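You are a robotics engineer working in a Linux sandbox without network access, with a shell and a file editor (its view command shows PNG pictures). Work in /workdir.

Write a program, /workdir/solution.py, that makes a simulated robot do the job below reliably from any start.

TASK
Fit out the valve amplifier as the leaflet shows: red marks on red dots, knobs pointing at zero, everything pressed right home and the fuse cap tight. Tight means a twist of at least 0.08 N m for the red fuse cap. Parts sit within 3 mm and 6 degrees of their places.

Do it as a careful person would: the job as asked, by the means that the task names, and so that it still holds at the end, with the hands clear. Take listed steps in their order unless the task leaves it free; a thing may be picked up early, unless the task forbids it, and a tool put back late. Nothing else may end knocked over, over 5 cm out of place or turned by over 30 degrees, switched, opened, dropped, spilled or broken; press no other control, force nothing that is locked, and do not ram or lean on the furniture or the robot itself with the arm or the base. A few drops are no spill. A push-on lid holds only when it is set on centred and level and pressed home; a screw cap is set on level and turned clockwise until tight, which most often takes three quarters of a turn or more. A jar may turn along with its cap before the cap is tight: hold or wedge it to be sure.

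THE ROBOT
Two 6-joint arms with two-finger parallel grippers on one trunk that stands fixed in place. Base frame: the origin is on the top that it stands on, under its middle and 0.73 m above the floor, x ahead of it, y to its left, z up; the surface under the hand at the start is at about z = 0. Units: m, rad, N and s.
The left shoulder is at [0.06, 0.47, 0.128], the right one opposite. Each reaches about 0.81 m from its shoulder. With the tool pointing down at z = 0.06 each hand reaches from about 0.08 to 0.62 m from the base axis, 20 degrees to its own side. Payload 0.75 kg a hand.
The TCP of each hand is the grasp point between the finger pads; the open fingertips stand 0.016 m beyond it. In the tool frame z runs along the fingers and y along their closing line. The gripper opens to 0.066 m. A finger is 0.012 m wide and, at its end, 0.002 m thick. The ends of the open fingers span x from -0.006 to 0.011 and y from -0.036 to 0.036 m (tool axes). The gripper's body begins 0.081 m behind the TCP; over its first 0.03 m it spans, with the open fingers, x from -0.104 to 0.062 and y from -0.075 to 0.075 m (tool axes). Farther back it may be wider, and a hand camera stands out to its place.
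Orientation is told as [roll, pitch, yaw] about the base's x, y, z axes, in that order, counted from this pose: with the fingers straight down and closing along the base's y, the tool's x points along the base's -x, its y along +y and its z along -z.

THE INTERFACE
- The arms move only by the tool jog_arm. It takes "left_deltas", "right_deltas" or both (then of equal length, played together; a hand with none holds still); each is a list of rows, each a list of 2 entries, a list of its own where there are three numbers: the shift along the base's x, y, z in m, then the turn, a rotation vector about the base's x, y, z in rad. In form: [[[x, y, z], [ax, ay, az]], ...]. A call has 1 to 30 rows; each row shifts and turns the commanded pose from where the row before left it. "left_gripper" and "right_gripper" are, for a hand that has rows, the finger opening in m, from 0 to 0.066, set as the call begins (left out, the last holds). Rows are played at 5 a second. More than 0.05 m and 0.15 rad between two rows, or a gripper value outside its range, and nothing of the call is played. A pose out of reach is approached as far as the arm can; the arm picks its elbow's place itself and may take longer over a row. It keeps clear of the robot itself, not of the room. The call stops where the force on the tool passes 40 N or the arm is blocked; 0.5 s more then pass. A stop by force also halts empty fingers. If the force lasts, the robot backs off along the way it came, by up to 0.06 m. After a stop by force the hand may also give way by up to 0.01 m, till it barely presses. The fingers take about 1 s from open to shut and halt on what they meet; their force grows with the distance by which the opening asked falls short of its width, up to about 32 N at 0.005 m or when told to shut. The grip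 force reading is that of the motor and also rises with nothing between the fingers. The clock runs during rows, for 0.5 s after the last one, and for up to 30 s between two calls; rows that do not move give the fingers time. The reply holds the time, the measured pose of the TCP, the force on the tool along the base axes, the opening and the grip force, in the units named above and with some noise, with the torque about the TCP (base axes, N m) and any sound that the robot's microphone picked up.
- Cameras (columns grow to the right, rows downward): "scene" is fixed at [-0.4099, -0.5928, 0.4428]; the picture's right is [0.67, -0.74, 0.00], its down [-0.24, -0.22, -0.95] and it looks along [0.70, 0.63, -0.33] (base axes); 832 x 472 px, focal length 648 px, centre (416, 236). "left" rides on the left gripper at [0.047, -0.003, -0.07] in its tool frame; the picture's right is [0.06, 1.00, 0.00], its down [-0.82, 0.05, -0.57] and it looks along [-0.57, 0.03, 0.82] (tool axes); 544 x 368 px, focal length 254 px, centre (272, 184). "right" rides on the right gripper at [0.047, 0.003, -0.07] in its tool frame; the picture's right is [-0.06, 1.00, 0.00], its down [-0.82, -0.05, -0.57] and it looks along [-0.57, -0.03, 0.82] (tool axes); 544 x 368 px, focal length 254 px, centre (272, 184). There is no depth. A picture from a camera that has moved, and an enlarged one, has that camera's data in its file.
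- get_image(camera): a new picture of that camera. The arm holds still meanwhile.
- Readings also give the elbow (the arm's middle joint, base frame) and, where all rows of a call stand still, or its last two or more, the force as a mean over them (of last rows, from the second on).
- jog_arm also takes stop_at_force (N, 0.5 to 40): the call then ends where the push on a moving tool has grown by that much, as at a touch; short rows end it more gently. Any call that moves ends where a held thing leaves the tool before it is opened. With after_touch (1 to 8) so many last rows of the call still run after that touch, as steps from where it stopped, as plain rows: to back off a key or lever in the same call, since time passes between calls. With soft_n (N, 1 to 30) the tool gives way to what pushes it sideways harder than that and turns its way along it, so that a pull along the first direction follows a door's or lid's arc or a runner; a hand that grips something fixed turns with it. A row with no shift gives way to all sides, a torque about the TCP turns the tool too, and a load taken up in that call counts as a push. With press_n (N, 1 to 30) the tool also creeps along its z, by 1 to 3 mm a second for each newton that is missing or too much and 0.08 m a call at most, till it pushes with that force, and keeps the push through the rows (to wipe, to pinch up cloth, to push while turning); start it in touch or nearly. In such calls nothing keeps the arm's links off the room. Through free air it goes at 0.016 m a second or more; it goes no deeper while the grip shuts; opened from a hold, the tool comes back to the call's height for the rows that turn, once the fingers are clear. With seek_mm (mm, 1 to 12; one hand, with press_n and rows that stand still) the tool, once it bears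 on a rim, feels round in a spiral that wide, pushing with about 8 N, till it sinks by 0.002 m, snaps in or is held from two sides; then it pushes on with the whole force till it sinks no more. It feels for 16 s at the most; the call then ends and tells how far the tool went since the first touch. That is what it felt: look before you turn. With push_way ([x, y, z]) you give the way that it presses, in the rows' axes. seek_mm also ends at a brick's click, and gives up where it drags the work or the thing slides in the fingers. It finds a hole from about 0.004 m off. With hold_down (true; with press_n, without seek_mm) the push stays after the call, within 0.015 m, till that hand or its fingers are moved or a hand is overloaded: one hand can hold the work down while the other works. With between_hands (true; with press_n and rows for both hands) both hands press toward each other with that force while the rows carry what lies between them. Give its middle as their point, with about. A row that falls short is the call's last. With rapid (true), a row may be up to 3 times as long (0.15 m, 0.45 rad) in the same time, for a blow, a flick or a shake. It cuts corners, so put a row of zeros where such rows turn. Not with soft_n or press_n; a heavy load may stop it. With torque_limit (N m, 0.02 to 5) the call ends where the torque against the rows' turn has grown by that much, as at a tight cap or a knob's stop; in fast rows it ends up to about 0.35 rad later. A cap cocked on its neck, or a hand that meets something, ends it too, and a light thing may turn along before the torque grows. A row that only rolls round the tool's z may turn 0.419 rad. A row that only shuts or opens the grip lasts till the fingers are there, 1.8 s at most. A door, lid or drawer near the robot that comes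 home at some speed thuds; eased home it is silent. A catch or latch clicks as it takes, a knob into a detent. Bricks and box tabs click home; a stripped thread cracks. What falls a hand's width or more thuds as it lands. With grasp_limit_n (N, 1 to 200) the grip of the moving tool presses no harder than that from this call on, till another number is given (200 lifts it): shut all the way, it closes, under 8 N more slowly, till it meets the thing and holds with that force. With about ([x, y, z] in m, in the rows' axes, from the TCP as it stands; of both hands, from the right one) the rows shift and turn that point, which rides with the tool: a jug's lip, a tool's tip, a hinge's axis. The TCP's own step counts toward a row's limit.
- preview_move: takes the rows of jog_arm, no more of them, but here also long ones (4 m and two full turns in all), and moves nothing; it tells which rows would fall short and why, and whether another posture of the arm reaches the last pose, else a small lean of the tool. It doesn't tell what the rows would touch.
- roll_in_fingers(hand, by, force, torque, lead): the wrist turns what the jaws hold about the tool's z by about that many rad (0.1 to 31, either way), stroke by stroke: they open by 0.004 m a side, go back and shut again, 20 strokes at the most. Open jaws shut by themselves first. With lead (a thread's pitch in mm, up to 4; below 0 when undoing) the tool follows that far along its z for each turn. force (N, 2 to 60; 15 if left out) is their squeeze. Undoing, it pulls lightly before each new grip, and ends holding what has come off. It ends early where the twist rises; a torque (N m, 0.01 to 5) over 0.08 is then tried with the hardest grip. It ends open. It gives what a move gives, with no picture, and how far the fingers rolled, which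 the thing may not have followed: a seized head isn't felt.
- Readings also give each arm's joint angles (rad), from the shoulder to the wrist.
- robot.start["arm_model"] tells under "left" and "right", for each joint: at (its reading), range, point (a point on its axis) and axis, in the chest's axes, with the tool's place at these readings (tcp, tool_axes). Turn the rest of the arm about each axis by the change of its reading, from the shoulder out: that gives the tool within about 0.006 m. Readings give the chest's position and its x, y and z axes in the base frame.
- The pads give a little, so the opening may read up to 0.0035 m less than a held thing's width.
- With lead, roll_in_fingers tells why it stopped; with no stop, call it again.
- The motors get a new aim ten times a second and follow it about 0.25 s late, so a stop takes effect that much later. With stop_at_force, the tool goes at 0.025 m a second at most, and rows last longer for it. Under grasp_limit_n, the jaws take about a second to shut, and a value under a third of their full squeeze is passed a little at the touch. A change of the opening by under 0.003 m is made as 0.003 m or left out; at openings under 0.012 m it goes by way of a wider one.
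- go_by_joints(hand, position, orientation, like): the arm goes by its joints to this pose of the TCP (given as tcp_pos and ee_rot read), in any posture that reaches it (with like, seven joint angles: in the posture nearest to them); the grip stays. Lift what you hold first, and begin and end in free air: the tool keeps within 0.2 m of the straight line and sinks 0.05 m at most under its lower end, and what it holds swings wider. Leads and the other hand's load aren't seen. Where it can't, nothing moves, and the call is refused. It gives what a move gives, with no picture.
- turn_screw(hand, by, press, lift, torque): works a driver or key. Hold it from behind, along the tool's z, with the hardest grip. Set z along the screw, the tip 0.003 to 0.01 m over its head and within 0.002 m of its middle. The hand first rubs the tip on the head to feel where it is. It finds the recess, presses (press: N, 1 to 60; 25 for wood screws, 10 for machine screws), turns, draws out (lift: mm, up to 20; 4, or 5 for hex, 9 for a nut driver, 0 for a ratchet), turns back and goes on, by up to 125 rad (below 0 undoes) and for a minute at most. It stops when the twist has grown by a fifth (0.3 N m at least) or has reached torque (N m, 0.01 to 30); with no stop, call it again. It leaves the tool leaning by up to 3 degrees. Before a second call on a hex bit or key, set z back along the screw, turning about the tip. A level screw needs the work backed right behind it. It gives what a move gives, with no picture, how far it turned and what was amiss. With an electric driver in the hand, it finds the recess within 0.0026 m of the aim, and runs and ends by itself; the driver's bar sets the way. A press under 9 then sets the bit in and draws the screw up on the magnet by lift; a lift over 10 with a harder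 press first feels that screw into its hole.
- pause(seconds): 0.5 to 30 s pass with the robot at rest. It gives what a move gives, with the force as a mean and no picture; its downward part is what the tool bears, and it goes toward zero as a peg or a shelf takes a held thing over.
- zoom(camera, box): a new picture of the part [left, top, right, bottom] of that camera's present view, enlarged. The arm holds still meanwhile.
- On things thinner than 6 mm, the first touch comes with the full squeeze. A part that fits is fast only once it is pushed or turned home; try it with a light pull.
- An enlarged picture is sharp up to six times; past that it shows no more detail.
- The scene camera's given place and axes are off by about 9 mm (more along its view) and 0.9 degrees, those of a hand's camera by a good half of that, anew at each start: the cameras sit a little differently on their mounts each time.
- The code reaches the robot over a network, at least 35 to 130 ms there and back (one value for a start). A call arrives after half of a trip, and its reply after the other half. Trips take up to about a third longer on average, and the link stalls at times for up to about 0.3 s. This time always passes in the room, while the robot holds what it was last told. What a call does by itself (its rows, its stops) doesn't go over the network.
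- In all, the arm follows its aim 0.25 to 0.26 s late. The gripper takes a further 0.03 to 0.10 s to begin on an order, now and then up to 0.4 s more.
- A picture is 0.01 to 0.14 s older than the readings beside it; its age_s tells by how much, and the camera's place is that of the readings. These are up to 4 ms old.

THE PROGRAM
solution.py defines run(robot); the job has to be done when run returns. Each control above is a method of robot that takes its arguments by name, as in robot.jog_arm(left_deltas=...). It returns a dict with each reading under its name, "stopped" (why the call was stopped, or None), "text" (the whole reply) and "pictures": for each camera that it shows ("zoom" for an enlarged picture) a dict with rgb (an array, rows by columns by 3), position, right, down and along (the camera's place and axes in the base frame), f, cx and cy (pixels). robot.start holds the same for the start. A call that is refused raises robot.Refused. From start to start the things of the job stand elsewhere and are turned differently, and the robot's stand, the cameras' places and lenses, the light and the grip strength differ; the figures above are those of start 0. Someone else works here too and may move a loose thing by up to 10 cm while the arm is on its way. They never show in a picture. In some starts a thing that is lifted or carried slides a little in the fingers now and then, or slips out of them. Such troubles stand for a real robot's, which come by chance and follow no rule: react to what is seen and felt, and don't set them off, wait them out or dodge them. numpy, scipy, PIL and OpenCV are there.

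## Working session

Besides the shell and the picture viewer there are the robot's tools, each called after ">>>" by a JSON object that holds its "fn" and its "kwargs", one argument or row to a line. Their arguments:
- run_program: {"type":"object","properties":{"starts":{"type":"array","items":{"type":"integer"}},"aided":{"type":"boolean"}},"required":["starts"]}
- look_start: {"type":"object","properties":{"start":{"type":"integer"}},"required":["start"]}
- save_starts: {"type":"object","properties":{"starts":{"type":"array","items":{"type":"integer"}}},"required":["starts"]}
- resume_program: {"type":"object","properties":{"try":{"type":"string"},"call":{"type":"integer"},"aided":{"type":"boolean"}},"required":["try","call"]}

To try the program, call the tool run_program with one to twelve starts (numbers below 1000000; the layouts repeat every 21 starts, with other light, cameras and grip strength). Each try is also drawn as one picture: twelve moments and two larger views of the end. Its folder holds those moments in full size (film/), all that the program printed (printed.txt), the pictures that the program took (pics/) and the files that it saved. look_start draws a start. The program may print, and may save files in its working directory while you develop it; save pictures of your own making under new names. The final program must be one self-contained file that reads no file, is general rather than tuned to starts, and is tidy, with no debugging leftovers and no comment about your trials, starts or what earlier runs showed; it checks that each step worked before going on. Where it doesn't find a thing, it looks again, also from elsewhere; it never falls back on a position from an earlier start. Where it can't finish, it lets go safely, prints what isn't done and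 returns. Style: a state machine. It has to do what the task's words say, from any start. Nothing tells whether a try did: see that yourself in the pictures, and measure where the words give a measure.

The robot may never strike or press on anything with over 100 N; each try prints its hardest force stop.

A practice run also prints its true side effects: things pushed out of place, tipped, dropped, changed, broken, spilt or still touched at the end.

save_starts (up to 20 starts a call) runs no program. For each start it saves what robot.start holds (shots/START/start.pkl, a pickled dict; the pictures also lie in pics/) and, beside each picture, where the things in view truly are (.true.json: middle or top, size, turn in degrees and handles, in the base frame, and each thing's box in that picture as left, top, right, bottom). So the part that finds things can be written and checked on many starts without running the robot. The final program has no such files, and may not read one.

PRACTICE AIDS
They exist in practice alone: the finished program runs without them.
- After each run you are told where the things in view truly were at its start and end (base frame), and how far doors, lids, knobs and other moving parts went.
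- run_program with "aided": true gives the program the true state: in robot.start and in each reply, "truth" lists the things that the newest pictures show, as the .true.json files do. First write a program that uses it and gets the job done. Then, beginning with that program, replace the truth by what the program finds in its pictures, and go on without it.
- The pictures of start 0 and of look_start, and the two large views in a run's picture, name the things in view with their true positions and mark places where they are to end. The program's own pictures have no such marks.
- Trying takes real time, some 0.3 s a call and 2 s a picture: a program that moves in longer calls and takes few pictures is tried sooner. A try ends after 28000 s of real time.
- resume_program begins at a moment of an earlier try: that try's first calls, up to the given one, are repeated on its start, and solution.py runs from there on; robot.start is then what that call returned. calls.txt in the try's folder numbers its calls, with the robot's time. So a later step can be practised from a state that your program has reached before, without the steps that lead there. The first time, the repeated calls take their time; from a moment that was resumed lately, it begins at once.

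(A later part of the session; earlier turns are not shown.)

```bash
cd /workdir; cat src/60_looking.py src/62_examining.py src/64_finding.py src/70_cell.py
```

```text
# ------------------------------------------------------------------------------------------------
# Where to look from, and finding out how the arms and cameras truly sit
# ------------------------------------------------------------------------------------------------

# Things are looked at this far above the picture's middle, where the fingers are not in the way.
SIGHT_LINE = turn("x", 23 * DEG)


def vantages(arm, target, distances, tilts, azimuths=circle(12), rolls=circle(12)):
    """Postures in reach that look at the target, with the distance, tilt and azimuth of each."""
    distance, tilt, azimuth, roll = grid(distances, tilts, azimuths, rolls)
    cameras = (shift(target) @ pointing(azimuth, tilt, roll) @ shift(-distance[:, None] * UP)
               @ inverse(SIGHT_LINE))
    joints = arm.solve(cameras @ inverse(arm.mount), margin=0.06)
    good = np.isfinite(joints[:, 0])
    return joints[good], distance[good], tilt[good], azimuth[good]


def in_sight(arm, joints, points):
    """For each posture, which points show in the picture beside the open fingers."""
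    local = moved(inverse(tool_pose(arm.side, joints) @ arm.mount), points)
    across, down = np.moveaxis(local[..., :2] / np.maximum(local[..., 2:], 1e-3), -1, 0)
    inside = (np.abs(across) < 0.98) & (np.abs(down) < 0.67)
    return inside & ((down < -0.24) | (np.abs(across - 0.04) < 0.26 + 0.3 * np.maximum(down, 0)))


def calibrate(arms, sightings, chassis):
    """Fits the joints' offsets and the cameras' mounts to sightings of the chassis.

    A sighting is a view and the camera's pose in the chassis frame. The chassis lies flat on the
    table and stays put from one sighting to the next, but for a jump when someone moves it.
    Returns how far each sighting disagrees, in mm.
    """
    mounts = [arm.given_mount for arm in arms]
    owners = np.array([arms.index(view.arm) for view, _ in sightings])
    motors = np.array([view.motors for view, _ in sightings])
    seen = inverse(np.array([camera for _, camera in sightings])) @ shift(UP * PLATE)
    level = shift(UP * PLATE)
    weights = np.array([1, 1, 1, 0.25, 0.25, 0.25]) / MM
    spread = np.tile([0.05, 0.02, 0.02, 0.06, 0.04, 0.06, 0.004, 0.004, 0.008, 0.012, 0.012, 0.012], len(arms))

    def plates(x):
        poses = np.empty_like(seen)
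        for index, (arm, own) in enumerate(zip(arms, x.reshape(-1, 12))):
            mine = owners == index
            poses[mine] = tool_pose(arm.side, motors[mine] + own[:6]) @ mounts[index] @ motion(own[6:]) @ seen[mine]
        return inverse(chassis @ level) @ poses

    def misses(x, scale):
        errors = numbers(plates(x)) * weights
        groups = [errors[:, 2:5]] + [(errors[step:] - errors[:-step])[:, [0, 1, 5]] / 2 for step in (1, 2, 3)]
        softened = [group / (1 + (group ** 2).sum(1, keepdims=True) / scale ** 2) ** 0.45 for group in groups]
        return np.concatenate([group.ravel() / 0.4 for group in softened] + [x / spread])

    x = np.zeros(12 * len(arms))
    for scale in (30, 8, 3, 1.5):
        x = least_squares(misses, x, x_scale=spread, args=(scale,), method="lm").x
    for arm, mount, own in zip(arms, mounts, x.reshape(-1, 12)):
        arm.offsets, arm.mount = own[:6], mount @ motion(own[6:])
    return length((numbers(plates(x)) * weights)[:, 2:5])
# ------------------------------------------------------------------------------------------------
# Fitting things at rest and things in a hand
# ------------------------------------------------------------------------------------------------

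FAINT_FIT, GOOD_FIT, FAIR_FIT, PLAIN_FIT = 0.18, 0.3, 0.35, 0.5
WIDE_REACHES = 5 * MM, 3 * MM, 1.5 * MM, MM


def upright(pose):
    return lean(pose) < 45 * DEG


def floor_under(thing):
    """The height below which a thing that stands in a block is hidden."""
    return thing.kind.stances[0].floor if upright(thing.pose) else -1.0


def fit_resting(views, thing, reaches, slack=0.01, marks=False):
    """Fits a thing that rests as before, up to about the slack from where it was."""
    shape = thing.kind.shape
    if upright(thing.pose):
        frame, tumble = on_table(*thing.middle[:2], heading(thing.pose), thing.middle[2]), (0.01, 0.01)
    else:
        frame = on_table(*thing.middle[:2], np.arctan2(thing.pose[1, 2], thing.pose[0, 2]), thing.middle[2])
        tumble = (0.15 if marks else 0.005, 0.015)
    spin = 0.2 if marks or not upright(thing.pose) or len(thing.kind.stances[0].turns) > 1 else 1e-4
    return fit_outlines(views, shape.pieces if marks else shape.body, thing.pose, frame,
                        [slack, slack, 1.2 * MM, *tumble, spin], reaches, floor_under(thing))


def find_near(views, kind, point, radius, stances=None, cell=2 * MM):
    """The best fit of a thing of that kind, resting in any way, within the radius of the point."""
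    steps = np.arange(-round(radius / cell), round(radius / cell) + 1) * cell
    shifts = plane(steps, steps, 0.0).reshape(-1, 3)
    fits = []
    for rest in stances or kind.stances:
        poses = on_table(point[0], point[1], rest.turns) @ rest.pose
        scores = sum(scan_outline(view, kind.shape.body, poses, shifts, cell, floor=rest.floor,
                                  spacing=max(1.5 * cell, kind.size / 30)) for view in views)
        best_pose, best_shift = np.unravel_index(scores.argmax(), scores.shape)
        guess = Thing(kind, shift(shifts[best_shift]) @ poses[best_pose])
        fits.append(fit_resting(views, guess, (2.5 * cell, 3 * MM, 1.5 * MM)))
    return max(fits, key=lambda fit: fit.score)


def mark_shown(fit, shape):
    """Whether the fit found the mark that tells a part's turn."""
    index = len(shape.body)
    return fit.support[index] > 0.45 and fit.amount[index] > 0.012


def pivot(thing, grip):
    """The frame between the pads of a held part: y across them and z along the part."""
    frame = shift(place(thing.pose, UP * grip.height))
    frame[:3, 2] = thing.pose[:3, 2]
    frame[:3, 0] = unit(np.cross((thing.pose @ grip.pose)[:3, 1], frame[:3, 2]))
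    frame[:3, 1] = np.cross(frame[:3, 2], frame[:3, 0])
    return frame


def fit_held(views, thing, grip, reaches, slack=1.0, floor=-1.0, turns=(0.0,)):
    """Fits a part that the fingers hold; it can slide and swing between the pads, and roll a little.

    The fit begins from each of the turns about the part's axis.
    """
    roll = 0.15 if thing.kind.shape.marks else 0.015
    doubt = [4 * MM * slack, 1.5 * MM, 5 * MM * slack, 0.015, thing.kind.swing * slack, roll]
    return max((fit_outlines(views, thing.kind.shape.pieces, thing.pose, pivot(thing, grip), doubt, reaches, floor,
                             thing.pose @ turn("z", angle)) for angle in turns), key=lambda fit: fit.score)


def search_held(view, thing, grip):
    """Fits a part that may have slid or swung far between the pads."""
    frame, cell = pivot(thing, grip), 2 * MM
    poses = frame @ turn("y", DEG * np.arange(-120, 121, 6)) @ inverse(frame) @ thing.pose
    along, aside = grid(np.arange(-9, 10) * cell, np.arange(-9, 10) * cell)
    shifts = np.outer(along, frame[:3, 2]) + np.outer(aside, frame[:3, 0])
    scores = scan_outline(view, thing.kind.shape.body, poses, shifts, cell, spacing=thing.kind.size / 30)
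    best_pose, best_shift = np.unravel_index(scores.argmax(), scores.shape)
    guess = Thing(thing.kind, shift(shifts[best_shift]) @ poses[best_pose])
    return fit_held([view], guess, Grip(inverse(guess.pose) @ view.tool, 0, 0, height=grip.height), WIDE_REACHES)
# ------------------------------------------------------------------------------------------------
# Finding things anywhere on the table: spots of the right colour and size, then fits of the shape
# ------------------------------------------------------------------------------------------------

MAP_CELL = 4 * MM
MAP_XS, MAP_YS = np.arange(-0.04, 0.66, MAP_CELL), np.arange(-0.54, 0.54, MAP_CELL)
# What there is to find, look-alikes together. The leaflet leans on a board at the table's far side.
INVENTORY = [(LEAFLET,), (GUARD,), (VALVE_BLOCK,), (FUSE_BLOCK,), (CAPACITOR,), (CAP,),
             (LARGE_KNOB, SMALL_KNOB), (SMALL_VALVE, SMALL_VALVE, LARGE_VALVE), (FUSE,)]
FAR_SIDE = np.array([[0.6, y, 0] for y in (0.05, -0.15, 0.25)])


def seen_from_above(view, height):
    """The view's log colours on a level map, less the table's, and where the map is seen."""
    pixels = view.project(plane(MAP_XS, MAP_YS, height))
    logs, shown = sample(view.logs(1.2), pixels), view.shows_well(pixels)
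    table = np.median(logs[shown], axis=0) if shown.any() else 0
    return (logs - table) * shown[..., None], np.float32(shown)


def likely_spots(views, look, radius, height, count):
    """The points at that height round which a patch of that radius has the look most."""
    total, weight = 0.0, 0.5
    for view in views:
        logs, shown = seen_from_above(view, height)
        channel = logs @ np.float32(LOOKS[look])
        (inner, cover), (outer, wide_cover) = ([cv2.GaussianBlur(image, (0, 0), share * radius / MAP_CELL)
                                                for image in (channel, shown)] for share in (0.6, 1.6))
        total = total + inner - cover * outer / (wide_cover + 1e-6)
        weight = weight + cover
    response = total / weight
    peaks = (response == cv2.dilate(response, np.ones((int(radius / MAP_CELL) * 2 + 3,) * 2))) & (response > 0.05)
    return plane(MAP_XS, MAP_YS, height)[peaks][np.argsort(-response[peaks])[:count]]


def shares_shown(views, thing):
    points = moved(thing.pose, thing.kind.balls[:, :3])
    return np.array([view.shows_well(view.project(points)).mean() for view in views])


def best_views(views, thing):
    """The views that show most of a thing."""
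    shares = shares_shown(views, thing)
    ranks = shares - 0.3 * np.array([length(place(view.pose) - thing.middle) for view in views])
    count, least = (len(views), 0.02) if thing.kind is LEAFLET else (3, max(0.6 * shares.max(), 0.1))
    return [views[index] for index in np.argsort(-ranks)[:count] if shares[index] > least]


def rescored(views, kind, fit, odds=1.0):
    """The fit, scored in each view by itself, since the views do not quite agree. It counts less if half hidden."""
    thing = Thing(kind, fit.pose)
    if fit.score <= FAINT_FIT or kind is LEAFLET:
        return fit
    fits = [fit_resting([view], thing, (2.5 * MM, 1.5 * MM), 2 * MM) for view in views]
    score = np.average([each.score for each in fits], weights=[each.amount.sum() + 1e-9 for each in fits])
    return Fit(fit.pose, score * odds * min(0.4 + shares_shown(views, thing).max(), 1))


def candidates(views, bare_views, kind, things, earlier):
    """Yields fits of a kind of thing wherever there may be one: where one was, in a block, or at a likely spot."""
    for thing in earlier:
        if thing.kind is kind:
            near = best_views(views if floor_under(thing) > 0 else bare_views, thing)
            yield rescored(near, kind, fit_resting(near, thing, WIDE_REACHES[:3])) if near else Fit(thing.pose, FAIR_FIT)
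    guesses = []
    for rest in kind.stances:
        if rest.floor > 0:
            guesses += [(0, hole, rest, 4 * MM, views) for hole in holes_for(kind, things)]
        else:
            height, count = place(rest.pose, kind.shape.middle)[2], int(np.clip(1.2 / kind.size, 4, 26))
            spots = FAR_SIDE if kind is LEAFLET else likely_spots(bare_views, *kind.spot, height, count)
            guesses += [(rank, spot, rest, 0.008 + kind.size / 4, bare_views) for rank, spot in enumerate(spots)]
    for _, point, rest, radius, usable in sorted(guesses, key=lambda guess: guess[0]):
        near = best_views(usable, Thing(kind, on_table(*point[:2], 0) @ rest.pose))
        if near:
            yield rescored(near, kind, find_near(near, kind, point, radius, [rest], max(2.5 * MM, radius / 12)), rest.odds)


def identify(kinds, finder, refuted):
    """Finds one thing, with its score, for each of some kinds that may look alike, each at a place of its own.

    finder(kind) yields fits. A fit counts less where a close look has refuted such a thing.
    """
    places, options = [], {}
    for kind in dict.fromkeys(kinds):
        for fit in finder(kind):
            middle = Thing(kind, fit.pose).middle
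            fit.score *= 0.6 ** sum(wrong.kind is kind and length(wrong.middle - middle) < kind.size / 3 for wrong in refuted)
            index = next((i for i, other in enumerate(places) if length(other - middle) < kind.size / 3), len(places))
            places += [middle] * (index == len(places))
            options[kind, index] = max(options.get((kind, index), fit), fit, key=lambda option: option.score)
            if len(kinds) == 1 and kind is not LEAFLET and fit.score > PLAIN_FIT:
                break
    fits = [[options.get((kind, index), Fit(None)) for index in range(len(places))] for kind in kinds]
    scores = np.reshape([[fit.score for fit in row] for row in fits], (len(kinds), len(places)))
    trace("identify", kinds=kinds, scores=scores, places=places)
    return [(Thing(kinds[row], fits[row][column].pose), scores[row, column])
            for row, column in zip(*linear_sum_assignment(scores, True))]


def find_clutter(views):
    """Boxes round what stands out from the table in all views; what is broad is taken to be tall."""
    maps = [seen_from_above(view, 0.008) for view in views]
    strange = np.min([np.where(shown > 0, np.abs(logs).max(-1), np.inf) for logs, shown in maps], 0)
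    occupied, solids = np.uint8(np.isfinite(strange) & (strange > 0.5)), []
    for breadth, height in ((0.012, 0.035), (0.06, 0.15)):
        disc = cv2.getStructuringElement(cv2.MORPH_ELLIPSE, (round(breadth / MAP_CELL),) * 2)
        patches = cv2.morphologyEx(occupied, cv2.MORPH_OPEN, disc, borderValue=0)
        for contour in cv2.findContours(patches, cv2.RETR_EXTERNAL, cv2.CHAIN_APPROX_SIMPLE)[0]:
            middle, sides, angle = cv2.minAreaRect(contour)
            x, y = np.array([MAP_XS[0], MAP_YS[0]]) + MAP_CELL * np.array(middle)
            solids.append(Solid(on_table(x, y, angle * DEG), (*(MAP_CELL * (np.array(sides) + 1) / 2), height)))
    return solids


def take_stock(views, known, earlier, refuted):
    """The things that the views show beside the known ones, and boxes round whatever else is there.

    A part that shows but faintly is listed too, since it gets a close look before it is taken.
    """
    things, bare_views = list(known), views
    for group in INVENTORY:
        kinds = list(group)
        for thing in known:
            if thing.kind in kinds:
                kinds.remove(thing.kind)
        finder = partial(candidates, views, bare_views, things=things, earlier=earlier)
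        found = identify(kinds, finder, refuted) if kinds else []
        plain = [solid.corners for thing, score in found if score >= FAIR_FIT for solid in thing.solids]
        bare_views = [view.without(plain) for view in bare_views]
        things += [thing for thing, score in found if score >= (FAINT_FIT if thing.kind.holds else FAIR_FIT)]
    return things, find_clutter(bare_views)
# ------------------------------------------------------------------------------------------------
# The work cell: both arms and what is known about the things round them
# ------------------------------------------------------------------------------------------------

UNSURVEYED = [box([-0.1, -0.7, 0], [0.8, 0.7, 0.15]), box([0.52, -0.25, 0], [0.8, 0.36, 0.27])]


class Cell:
    """With unrest above zero, choices stray from the cheapest, so that a new try differs from the last."""

    def __init__(self, robot):
        self.link = Link(robot)
        self.arms = [Arm(self.link, name) for name in SIDES]
        self.chassis = None
        self.things, self.refuted = [], []
        self.clutter = UNSURVEYED
        self.random = np.random.default_rng(0)
        self.unrest = 0.0

    def varied(self, costs):
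        return costs + self.unrest * self.random.random(np.shape(costs))

    def other(self, arm):
        return self.arms[1 - self.arms.index(arm)]

    def nearest(self, point):
        return min(self.arms, key=lambda arm: length(point - shoulder_of(arm.side)))

    @property
    def holder(self):
        return next((arm for arm in self.arms if arm.held), None)

    @property
    def fitted(self):
        return [thing for thing in self.things if thing.home is not None]

    def loose(self, kind):
        return [thing for thing in self.things if thing.kind is kind and thing.home is None]

    def refute(self, thing):
        """Forgets a thing that is not where it was; returns the setback that this is."""
        self.things.remove(thing)
        self.refuted.append(thing)
        return Missing(thing.kind)

    def set_chassis(self, pose):
        self.chassis = flattened(pose)
        for thing in self.fitted:
            thing.pose = self.chassis @ thing.home

    # Free space

    def furniture(self, but=None):
        """The solids that stand on the table."""
        held = [arm.held for arm in self.arms]
        solids = [solid for thing in self.things if thing is not but and thing not in held for solid in thing.solids]
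        if self.chassis is not None:
            solids += [solid.at(self.chassis) for solid in CHASSIS_SOLIDS]
        return [*solids, *ROBOT_BODY, *WORK_LIMITS, *self.clutter]

    def solids(self, arm):
        other = self.other(arm)
        carried = other.carried().solids if other.held else []
        return [TABLE, *self.furniture(), *arm_solids(other, other.joints), *carried]

    def room(self, arm):
        """How far the arm and its load are from everything else."""
        return arm_clearance(arm, arm.joints[None], self.solids(arm), arm.gap, arm.load)[0]

    def free_gap(self, arm, thing, tools, least, most):
        """The widest gap of the fingers that keeps them clear of all but the thing at the tool poses."""
        room = partial(arm_clearance, arm, arm.reach(tools), self.furniture(thing))
        needed = np.minimum(room(least) - 0.5 * MM, 4 * MM)
        return next((gap for gap in np.arange(min(most, WIDE_OPEN), least, -3.5 * MM) if all(room(gap) > needed)), least)

    def go(self, arm, goal, gap=None, more=()):
        """Takes the arm through free space to the goal joints."""
        width = arm.gap if gap is None else max(gap, arm.gap)
        for path, pace in routes(arm, goal, [*self.solids(arm), *more], width, arm.load, self.random):
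            if arm.can_follow(path):
                return arm.follow(path, min(pace, 0.7 if arm.held else 1.0), gap)
        arm.refused.append(goal)
        raise NoWay(f"no free way for the {arm.name} arm")

    def go_to_best(self, arm, postures, costs, more=(), margin=0.025):
        """Goes to the cheapest free posture that there is a way to; returns its index."""
        order = np.argsort(self.varied(costs))
        gap = None if arm.held else WIDE_OPEN
        solids = [*self.solids(arm), *more]
        free = (index for batch in np.array_split(order, len(order) // 60 + 1)
                for index in batch[arm_clearance(arm, postures[batch], solids, gap or arm.gap, arm.load) > margin])
        for index in itertools.islice((index for index in free if arm.leeway(postures[index]) > 0), 5):
            try:
                self.go(arm, postures[index], gap)
                return index
            except NoWay:
                continue
        raise NoWay(f"no free posture for the {arm.name} arm")

    def park(self, arm):
        rest = np.array([0.15 * -arm.side, -0.6, 1.85, 0, 1.7, 0]) + arm.offsets
        if np.abs(arm.joints - rest)[:3].max() > 0.1:
            self.go(arm, rest)

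    # Looking round

    def sees(self, arm, joints, points, but=None, more=()):
        """For each posture, which of the points show in the picture with nothing in front of them."""
        eyes, which = np.unique(place(tool_pose(arm.side, joints) @ arm.mount).round(3), axis=0, return_inverse=True)
        steps = np.geomspace(0.008, 0.2, 18)[:, None]
        rays = points[:, None] + unit(eyes[:, None] - points)[:, :, None] * steps
        clear = clearance(rays, np.zeros(len(steps)), [*self.furniture(but), *more]) > 0
        return clear[which.ravel()] & in_sight(arm, joints, points)

    def find_chassis(self, arm, doubt):
        """Looks where the chassis was, then over the middle of the table, till it shows."""
        places = [(0.34, 0.0), (0.42, 0.05), (0.25, 0.0), (0.34, 0.15), (0.34, -0.15)]
        for x, y in places if self.chassis is None else [self.chassis[:2, 3], *places]:
            joints, _, tilt, _ = vantages(arm, [x, y, PLATE], [0.36], DEG * np.array([10, 20, 30]))
            area = plane(x + np.linspace(-0.15, 0.15, 5), y + np.linspace(-0.2, 0.2, 5), PLATE).reshape(-1, 3)
            costs = 0.1 * travel(arm.joints, joints) + tilt - 3 * in_sight(arm, joints, area).mean(1)
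            self.go_to_best(arm, joints, costs, UNSURVEYED)
            chassis, seen = search_chassis(arm.look(), doubt, self.chassis)
            if len(seen) >= 6:
                chassis, seen = search_chassis(arm.look(moved(chassis, SPOT_PLACES), 0.02), doubt, chassis)
            trace("chassis", count=len(seen), chassis=chassis, arm=arm)
            if len(seen) >= 14:
                return self.set_chassis(chassis)
        raise Setback("the chassis is nowhere to be seen")

    def sight_chassis(self, arm, wanted=9):
        """Sightings of the chassis from postures as unlike each other as can be."""
        joints, *_ = vantages(arm, place(self.chassis, [-0.035, 0, PLATE]), [0.25, 0.31, 0.38],
                              DEG * np.array([8, 20, 32, 42]), circle(16), circle(16))
        shown = in_sight(arm, joints, moved(self.chassis, SPOT_PLACES)).mean(1)
        sightings, visited = [], [arm.joints]
        for _ in range(2 * wanted):
            novelty = np.min([length((joints - other) * [3, 2, 2, 2, 2, 0.5]) for other in visited], 0)
            costs = 0.15 * travel(arm.joints, joints) - novelty + 6 * np.maximum(0.85 - shown, 0)
            visited.append(joints[self.go_to_best(arm, joints, costs)])
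            view = arm.look(moved(self.chassis, SPOT_PLACES), 0.045)
            found, seen = search_chassis(view, UNCALIBRATED)
            if len(seen) >= 20:
                sightings.append((view, inverse(found) @ view.pose))
                self.set_chassis(found)
            if len(sightings) == wanted:
                return sightings
        raise Setback(f"the {arm.name} camera saw the chassis too seldom")

    def calibrate(self):
        sightings = []
        for arm in self.arms:
            self.park(self.other(arm))
            self.find_chassis(arm, UNCALIBRATED)
            sightings += self.sight_chassis(arm)
        errors = calibrate(self.arms, sightings, self.chassis)
        trace("calibrated", errors=errors.round(1))
        if np.percentile(errors, 75) > 2.0:
            raise Setback("the sightings of the chassis disagree")
        view, camera = sightings[-1]
        arm = view.arm
        self.set_chassis(tool_pose(arm.side, view.motors + arm.offsets) @ arm.mount @ inverse(camera))

    def overviews(self, arm):
        """Views that together cover the arm's half of the table, with all that is known left out."""
        cells = plane(np.arange(0.0, 0.58, 0.03), arm.side * np.arange(-0.06, 0.5, 0.03), 0.02).reshape(-1, 3)
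        cells = cells[np.min([solid.distance(cells) for solid in ROBOT_BODY], 0) > 0]
        targets = plane([0.08, 0.2, 0.32, 0.44, 0.52], arm.side * np.array([0.05, 0.2, 0.35]), 0.0).reshape(-1, 3)
        targets[:, :2] += min(self.unrest, 0.04) * self.random.normal(size=(len(targets), 2))
        joints = np.vstack([vantages(arm, target, [0.36], DEG * np.array([5, 18, 30]), circle(6))[0] for target in targets])
        sight = place(tool_pose(arm.side, joints) @ arm.mount)[:, None] - cells
        covers = in_sight(arm, joints, cells) & (unit(sight)[..., 2] > np.cos(42 * DEG))
        other = self.other(arm)
        known = [*ROBOT_BODY, *(solid.at(self.chassis) for solid in CHASSIS_SOLIDS), *arm_solids(other, other.joints),
                 *(solid for thing in self.fitted for solid in thing.solids)]
        need, views = np.ones(len(cells)), []
        while (need == 1).mean() > 0.02 and len(views) < 8:
            index = self.go_to_best(arm, joints, 3 * travel(arm.joints, joints) - covers @ need)
            views.append(arm.look().without([solid.corners for solid in known]))
            need[covers[index]] *= 0.15
        return views

    def survey(self):
        """Finds anew all that is loose on the table."""
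        self.clutter, views = UNSURVEYED, []
        for arm in self.arms:
            self.park(self.other(arm))
            views += self.overviews(arm)
        earlier = [thing for thing in self.things if thing.home is None]
        self.things, self.clutter = take_stock(views, self.fitted, earlier, self.refuted)
        trace("survey", views=views, cell=self)
```

```bash
cd /workdir; cat src/74_planning.py src/80_handling.py
```

```text
# ------------------------------------------------------------------------------------------------
# Planning a part's way home. Where no one grip suits both ends, the part is set down on the way
# (a valve in the block, anything else on the table) and taken again, by either hand. The last
# resort is to lay it down in the open.
# ------------------------------------------------------------------------------------------------

LEG_COST, LAST_RESORT = 1.5, 8.0


def hold_costs(cell, arm, thing, places, grips, rise):
    """How ill each grip suits the thing at each place: places by grips, infinite where it can't be done.

    The hand has to be able to come and go along its fingers, and to lift the thing by the rise.
    """
    at = places[:, None] @ np.array([grip.pose for grip in grips])
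    costs = np.full(at.shape[:2], np.inf)
    rows, columns = np.nonzero(np.isfinite(arm.solve(at, 0.03)[..., 0]))
    at = at[rows, columns]
    joints = arm.solve(np.array([at, shift(UP * rise) @ at, at @ shift(-UP * STAND_OFF)]), 0.03)
    fine = np.ptp(joints, axis=0).max(-1) < 0.9
    gaps = np.array([grip.gap for grip in grips])[columns]
    for gap in np.unique(gaps):
        some = fine & (gaps == gap)
        room = arm_clearance(arm, joints[:, some], cell.furniture(thing), gap).min(0)
        over_table = arm_clearance(arm, joints[0, some], [TABLE], gap)
        leeway = arm.leeway(joints[:, some]).min(0)
        awkward = np.maximum(1 - leeway / 0.25, 0) ** 2 + np.maximum(1 - room / 0.012, 0) * 1.5
        costs[rows[some], columns[some]] = np.where((room > 1.5 * MM) & (over_table > 0.5 * MM), awkward, np.inf)
    return costs + [grip.cost for grip in grips]


def fitting_costs(cell, arm, thing, step, grips):
    """As hold_costs, at the step's homes. It helps if the hand's own camera sees the red mark."""
    poses = np.array([grip.pose for grip in grips])
    costs = 0.5 * np.array([grip.cost for grip in grips])
    if thing.kind in PLUG_INS:
        costs += 0.25 * (1 + unit(place(poses, CAMERA_ON_TOOL)[:, :2])[:, 1])
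    if thing.kind is CAP:
        costs += np.where(poses[:, 2, 2] > -np.cos(5 * DEG), np.inf, 0)
    rise = thing.kind.depth + thing.kind.headroom
    return costs + hold_costs(cell, arm, thing, cell.chassis @ step.homes, grips, rise)


def open_places(cell, thing, pose):
    """The pose, taken to some of the places on the table that are well clear of all else."""
    x, y, yaw = grid(np.arange(0.11, 0.52, 0.03), np.arange(-0.33, 0.34, 0.03), circle(12))
    poses = on_table(x, y, yaw) @ pose
    free = clearance(*placed_balls(poses, thing.kind.balls), cell.furniture(thing)) > 0.022
    return poses[cell.random.permutation(np.flatnonzero(free))[:400]]


def standing_places(cell, thing):
    """The poses in which the thing can be stood upright."""
    if thing.kind in PLUG_INS:
        others = [other.middle for other in cell.things if other is not thing and other.kind in PLUG_INS]
        holes = [hole for hole in holes_for(thing.kind, cell.things)
                 if all(length((hole - middle)[:2]) > 0.03 for middle in others)]
        poses = [shift(hole) @ turn("z", yaw) @ shift([0, -MM, 0]) for hole in holes for yaw in circle(24)]
    else:
        poses = [] if thing.kind is FUSE else open_places(cell, thing, thing.kind.stances[0].pose)
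    return np.reshape(poses, (-1, 4, 4))


def place_in_the_open(cell, arm):
    """A pose in which the held thing rests on the bare table under the hand, or None."""
    thing = arm.held
    poses = np.vstack([rest.pose @ turn("z", circle(72)) for rest in thing.kind.stances if rest.floor < 0])
    tools = poses @ arm.grip.pose
    places = open_places(cell, thing, poses[(tools[:, 2, 2] + 3 * np.abs(tools[:, 2, 1])).argmin()])
    room = clearance(*placed_balls(places, thing.kind.balls), cell.furniture(thing))
    costs = hold_costs(cell, arm, thing, places, [arm.grip], STAND_OFF)[:, 0] - 40 * room
    costs += 5 * np.abs(length(place(places) - shoulder_of(arm.side)) - 0.4)
    return places[cell.varied(costs).argmin()] if np.isfinite(costs).any() else None


def cheapest(grips, costs, count):
    return [grips[index] for index in np.argsort(costs)[:count] if np.isfinite(costs[index])]


class Plan:
    """The places where a part could be set down, and what it costs to get it home from each."""

    def __init__(self, cell, thing, step):
        self.cell, self.thing, self.step = cell, thing, step
        self.rests = standing_places(cell, thing)
        self.remaining = None

    def costs_from_rests(self):
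        if self.remaining is None:
            grips = grips_for(Thing(self.thing.kind, np.eye(4)))
            tables, endings = [], []
            for arm in self.cell.arms:
                costs = fitting_costs(self.cell, arm, self.thing, self.step, grips).min(0)
                useful = cheapest(grips, costs, 30) + cheapest(grips, [grip.cost for grip in grips], 72)[::6]
                tables.append(hold_costs(self.cell, arm, self.thing, self.rests, useful, STAND_OFF))
                endings.append(fitting_costs(self.cell, arm, self.thing, self.step, useful).min(0))
            table, ending = np.hstack(tables), np.concatenate(endings)
            for _ in range(2):
                self.remaining = LEG_COST + (table + ending).min(1)
                ending = np.minimum(ending, (table + self.remaining[:, None]).min(0, initial=np.inf))
        return self.remaining

    def endings(self, arm, grips, by_way_of_rests):
        """For each grip, the cost of going on to each home, and then to each resting place."""
        costs = fitting_costs(self.cell, arm, self.thing, self.step, grips) + (0 if self.thing.turn_known else np.inf)
        if not by_way_of_rests or not len(self.rests):
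            return costs
        via = hold_costs(self.cell, arm, self.thing, self.rests, grips, STAND_OFF) + self.costs_from_rests()[:, None]
        return np.vstack([costs, via])

    def choose_grip(self):
        """The arm and the grip with which to take the part from where it rests."""
        grips, options = grips_for(self.thing), []
        for by_way_of_rests in (False, True):
            for arm in self.cell.arms:
                first = hold_costs(self.cell, arm, self.thing, self.thing.pose[None], grips, STAND_OFF)[0]
                first = self.cell.varied(first)
                order = np.argsort(first)[:min(np.isfinite(first).sum(), 60 if by_way_of_rests else 600)]
                if len(order):
                    endings = self.endings(arm, [grips[index] for index in order], by_way_of_rests)
                    total = first[order] + endings.min(0, initial=LAST_RESORT)
                    options.append((total.min(), arm, grips[order[total.argmin()]]))
            if not options:
                raise Setback(f"no hand can take the {self.thing.kind.name} from where it is")
            cost, arm, grip = min(options, key=lambda option: option[0])
            if cost < LEG_COST + 0.3:
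                break
        trace("grip", cost=cost, arm=arm, grip=grip)
        return arm, grip

    def choose_home(self, arm):
        """The held part's home in the chassis frame, or None if it has to be set down first."""
        costs = self.endings(arm, [arm.grip], self.remaining is not None)[:, 0]
        trace("place", cost=costs.min(), index=costs.argmin() - len(self.step.turns))
        direct = np.isfinite(costs.min()) and costs.argmin() < len(self.step.turns)
        return self.step.homes[costs.argmin()] if direct else None

    def choose_rest(self, arm, in_the_open=False):
        """Where to set the held part down."""
        costs = self.cell.varied(self.endings(arm, [arm.grip], True)[len(self.step.turns):, 0])
        standing = self.rests[costs.argmin()] if np.isfinite(costs).any() else None
        lying = place_in_the_open(self.cell, arm) if in_the_open or standing is None else None
        if standing is None and lying is None:
            raise Setback(f"there is no place for the {self.thing.kind.name} as it is held")
        return standing if lying is None else lying
# ------------------------------------------------------------------------------------------------
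# Looking closely, taking and setting down
# ------------------------------------------------------------------------------------------------

def close_look(cell, arm, thing, margin=0.02):
    """A picture enlarged round a thing at rest."""
    corners = moved(thing.pose, np.vstack([solid.balls()[:, :3] for solid in thing.kind.solids]))
    view = arm.look(corners, margin)
    return view.without(arm.carried().bodies) if arm.held else view


def go_and_look(cell, arm, thing, tilts, liking=None):
    """Looks at a thing from close by; liking rates the directions (from the thing) to look from."""
    distance = max(0.2, 2.0 * length(np.ptp(thing.kind.shape.corners, axis=0)))
    joints, far, tilt, azimuth = vantages(arm, thing.middle, distance * np.array([1, 1.3]), DEG * np.array(tilts))
    if not len(joints):
        raise Setback(f"the {arm.name} camera cannot get at the {thing.kind.name}")
    points = moved(thing.pose, thing.kind.balls[:, :3])
    points = points[points[:, 2] > floor_under(thing)][::max(1, len(points) // 12)]
    costs = 0.12 * travel(arm.joints, joints) + far - 2 * cell.sees(arm, joints, points, thing).mean(1)
    costs += tilt if liking is None else -liking(-pointing(azimuth, tilt, 0)[:, :3, 2])
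    cell.go_to_best(arm, joints, costs)
    return close_look(cell, arm, thing, 0.03)


def locate(cell, arm, thing):
    """Finds the thing's pose from close by, and tells it from its look-alike; returns the view."""
    tall = upright(thing.pose) and thing.kind in (*PLUG_INS, FUSE)
    view = go_and_look(cell, arm, thing, (45, 55) if tall else (5, 20, 35, 50))
    radius = min(0.012 + thing.kind.size / 6, 0.028)
    fit = find_near([view], thing.kind, thing.middle, radius)
    for other in cell.loose(LOOK_ALIKES.get(thing.kind))[:1]:
        rival = find_near([view], other.kind, thing.middle, radius)
        trace("rival", score=rival.score)
        if rival.score > max(fit.score + 0.03, GOOD_FIT):
            thing.kind, other.kind, fit = other.kind, thing.kind, rival
    trace("locate", view=view, thing=thing, fit=fit)
    if fit.score < GOOD_FIT:
        raise cell.refute(thing)
    thing.pose = fit.pose
    return view


def find_mark(cell, arm, thing, view):
    """Finds how a part is turned about its axis, from as many sides as it takes.

    If the mark does not show, it is taken to be on the side that was seen least.
    """
    shape, turns = thing.kind.shape, circle(36)
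    facing = place(thing.pose @ turn("z", turns), [0, -1, 0]) - place(thing.pose)
    unseen = np.ones(len(facing))
    for attempt in range(4):
        if attempt:
            view = go_and_look(cell, arm, thing, (20, 35, 50, 60),
                               lambda ways: 4 * (ways @ facing.T > 0.45) @ unseen / unseen.sum())
        body = fit_resting([view], thing, WIDE_REACHES[:3], 4 * MM)
        turned = Thing(thing.kind, best_turn([view], shape, body.pose, floor_under(thing)))
        fit = fit_resting([view], turned, (2 * MM, 1.2 * MM), marks=True)
        trace("mark", view=view, thing=thing, fit=fit)
        thing.turn_known = mark_shown(fit, shape)
        if thing.turn_known:
            thing.pose = fit.pose
            return
        unseen *= 1 - 0.9 * np.clip(2 * facing @ unit(place(view.pose) - thing.middle), 0, 1)
    thing.pose = thing.pose @ turn("z", turns[unseen.argmax()])


def way_in(tool):
    """Tool poses on the way from the stand-off to the given one."""
    return tool @ shift(-UP * np.linspace(STAND_OFF, 0, 5)[:, None])


def take(cell, arm, thing, grip):
    """Takes hold of a thing at rest, after a last look from just before it, and lifts it."""
    cell.park(cell.other(arm))
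    for _ in range(3):
        stand_off = way_in(thing.pose @ grip.pose)[:1]
        cell.go(arm, arm.reach(stand_off)[0], cell.free_gap(arm, thing, stand_off, grip.gap, WIDE_OPEN))
        view = close_look(cell, arm, thing, 0.012)
        fit = fit_resting([view], thing, WIDE_REACHES[:3], 4 * MM)
        trace("last look", view=view, thing=thing, fit=fit)
        if fit.score < GOOD_FIT:
            raise Setback(f"the {thing.kind.name} does not show before the fingers")
        strayed, thing.pose = length(place(fit.pose) - place(thing.pose)), fit.pose
        if strayed < 6 * MM:
            break
    target = thing.pose @ grip.pose
    onward, gap = target[:3, 2], cell.free_gap(arm, thing, way_in(target), grip.gap, grip.width + 0.024)
    arm.set_gap(gap)
    arm.line(shift(-onward * 0.03) @ target)
    arm.settle(shift(-onward * 0.03) @ target, onward, tolerance=(gap - grip.width) / 6, tries=2)
    arm.line(target, 0.15)
    arm.settle(target, onward, tolerance=1.2 * MM, tries=2)
    arm.set_gap(0.0)
    trace("closed", arm=arm, thing=thing, grip=grip, target=target, gap=gap)
    if not grip.width - 6 * MM < arm.opening < grip.width + 3 * MM:
        arm.set_gap(gap)
        raise Setback(f"the fingers did not close on the {thing.kind.name}")
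    arm.held, arm.grip = thing, copy.copy(grip)
    arm.grip.pose = inverse(thing.pose) @ arm.tool
    arm.back_off(UP)
    update_hold(arm)


def update_hold(arm):
    """Finds with the hand's own camera how the part sits in the fingers; returns whether it has stayed."""
    thing = arm.carried()
    if arm.has_lost_hold():
        raise Setback(f"the {thing.kind.name} slipped out of the fingers")
    view = arm.look(moved(thing.pose, thing.kind.balls[:, :3]), 0.01)
    fit = fit_held([view], thing, arm.grip, (2.5 * MM, 1.5 * MM, MM), slack=0.1)
    slid = fit_held([view], thing, arm.grip, WIDE_REACHES)
    trace("slid", score=slid.score, kept=fit.score)
    if slid.score > fit.score + 0.08:
        fit = slid
    if fit.score < PLAIN_FIT:
        wide = arm.look()
        swung = search_held(wide, thing, arm.grip)
        stayed = fit_held([wide], Thing(thing.kind, fit.pose), arm.grip, (1.5 * MM, MM), slack=0.1)
        trace("swung", view=wide, thing=thing, fit=swung, stayed=stayed.score)
        if swung.score > stayed.score + 0.12:
            fit = swung
    trace("held", view=view, thing=thing, fit=fit, arm=arm)
    if fit.score < GOOD_FIT:
        return True
    arm.grip.pose = inverse(fit.pose) @ arm.tool
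    corners = thing.kind.shape.corners
    return length(moved(fit.pose, corners) - moved(thing.pose, corners)).max() < 8 * MM


def check_hold(arm):
    if not update_hold(arm):
        raise Setback(f"the {arm.held.kind.name} has slid in the fingers")


def let_go(cell, arm):
    """Opens the fingers and draws them back."""
    thing, arm.held = arm.carried(), None
    arm.set_gap(cell.free_gap(arm, thing, arm.tool[None], arm.grip.gap, arm.grip.width + 0.02))
    arm.back_off(-arm.tool[:3, 2])


def set_down(cell, arm, rest):
    """Sets the held part down in a resting pose; one that stops on the rim of a block's hole feels for it."""
    thing, spare = arm.held, 5 * MM
    cell.park(cell.other(arm))
    cell.go(arm, arm.reach(shift(UP * STAND_OFF) @ rest @ arm.grip.pose))
    check_hold(arm)
    in_block = upright(rest) and thing.kind in PLUG_INS
    feet = moved(inverse(arm.grip.pose), thing.kind.tips if upright(rest) else [thing.kind.shape.middle])
    above = shift(UP * (in_block * thing.kind.depth + spare)) @ rest @ arm.grip.pose
    arm.line(above, 0.15)
    arm.settle(above, -UP, feet)
    trace("above rest", arm=arm, thing=thing, rest=rest)

    def lower():
        distance = arm.carried().pose[2, 3] - rest[2, 3] + spare
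        return arm.push(-UP, distance, feet.mean(0), lambda _: 4.0) - spare

    height = lower()
    if in_block and height > spare:
        arm.seek(-UP, 5)
        height = lower()
    if height > spare or in_block and height < 0.7 * MM - spare:
        arm.back_off(UP)
        raise Missing(VALVE_BLOCK) if in_block else Setback(f"the {thing.kind.name} met something on its way down")
    let_go(cell, arm)
    thing.pose = shift(np.append(place(thing.pose)[:2] - place(rest)[:2], 0)) @ rest
```

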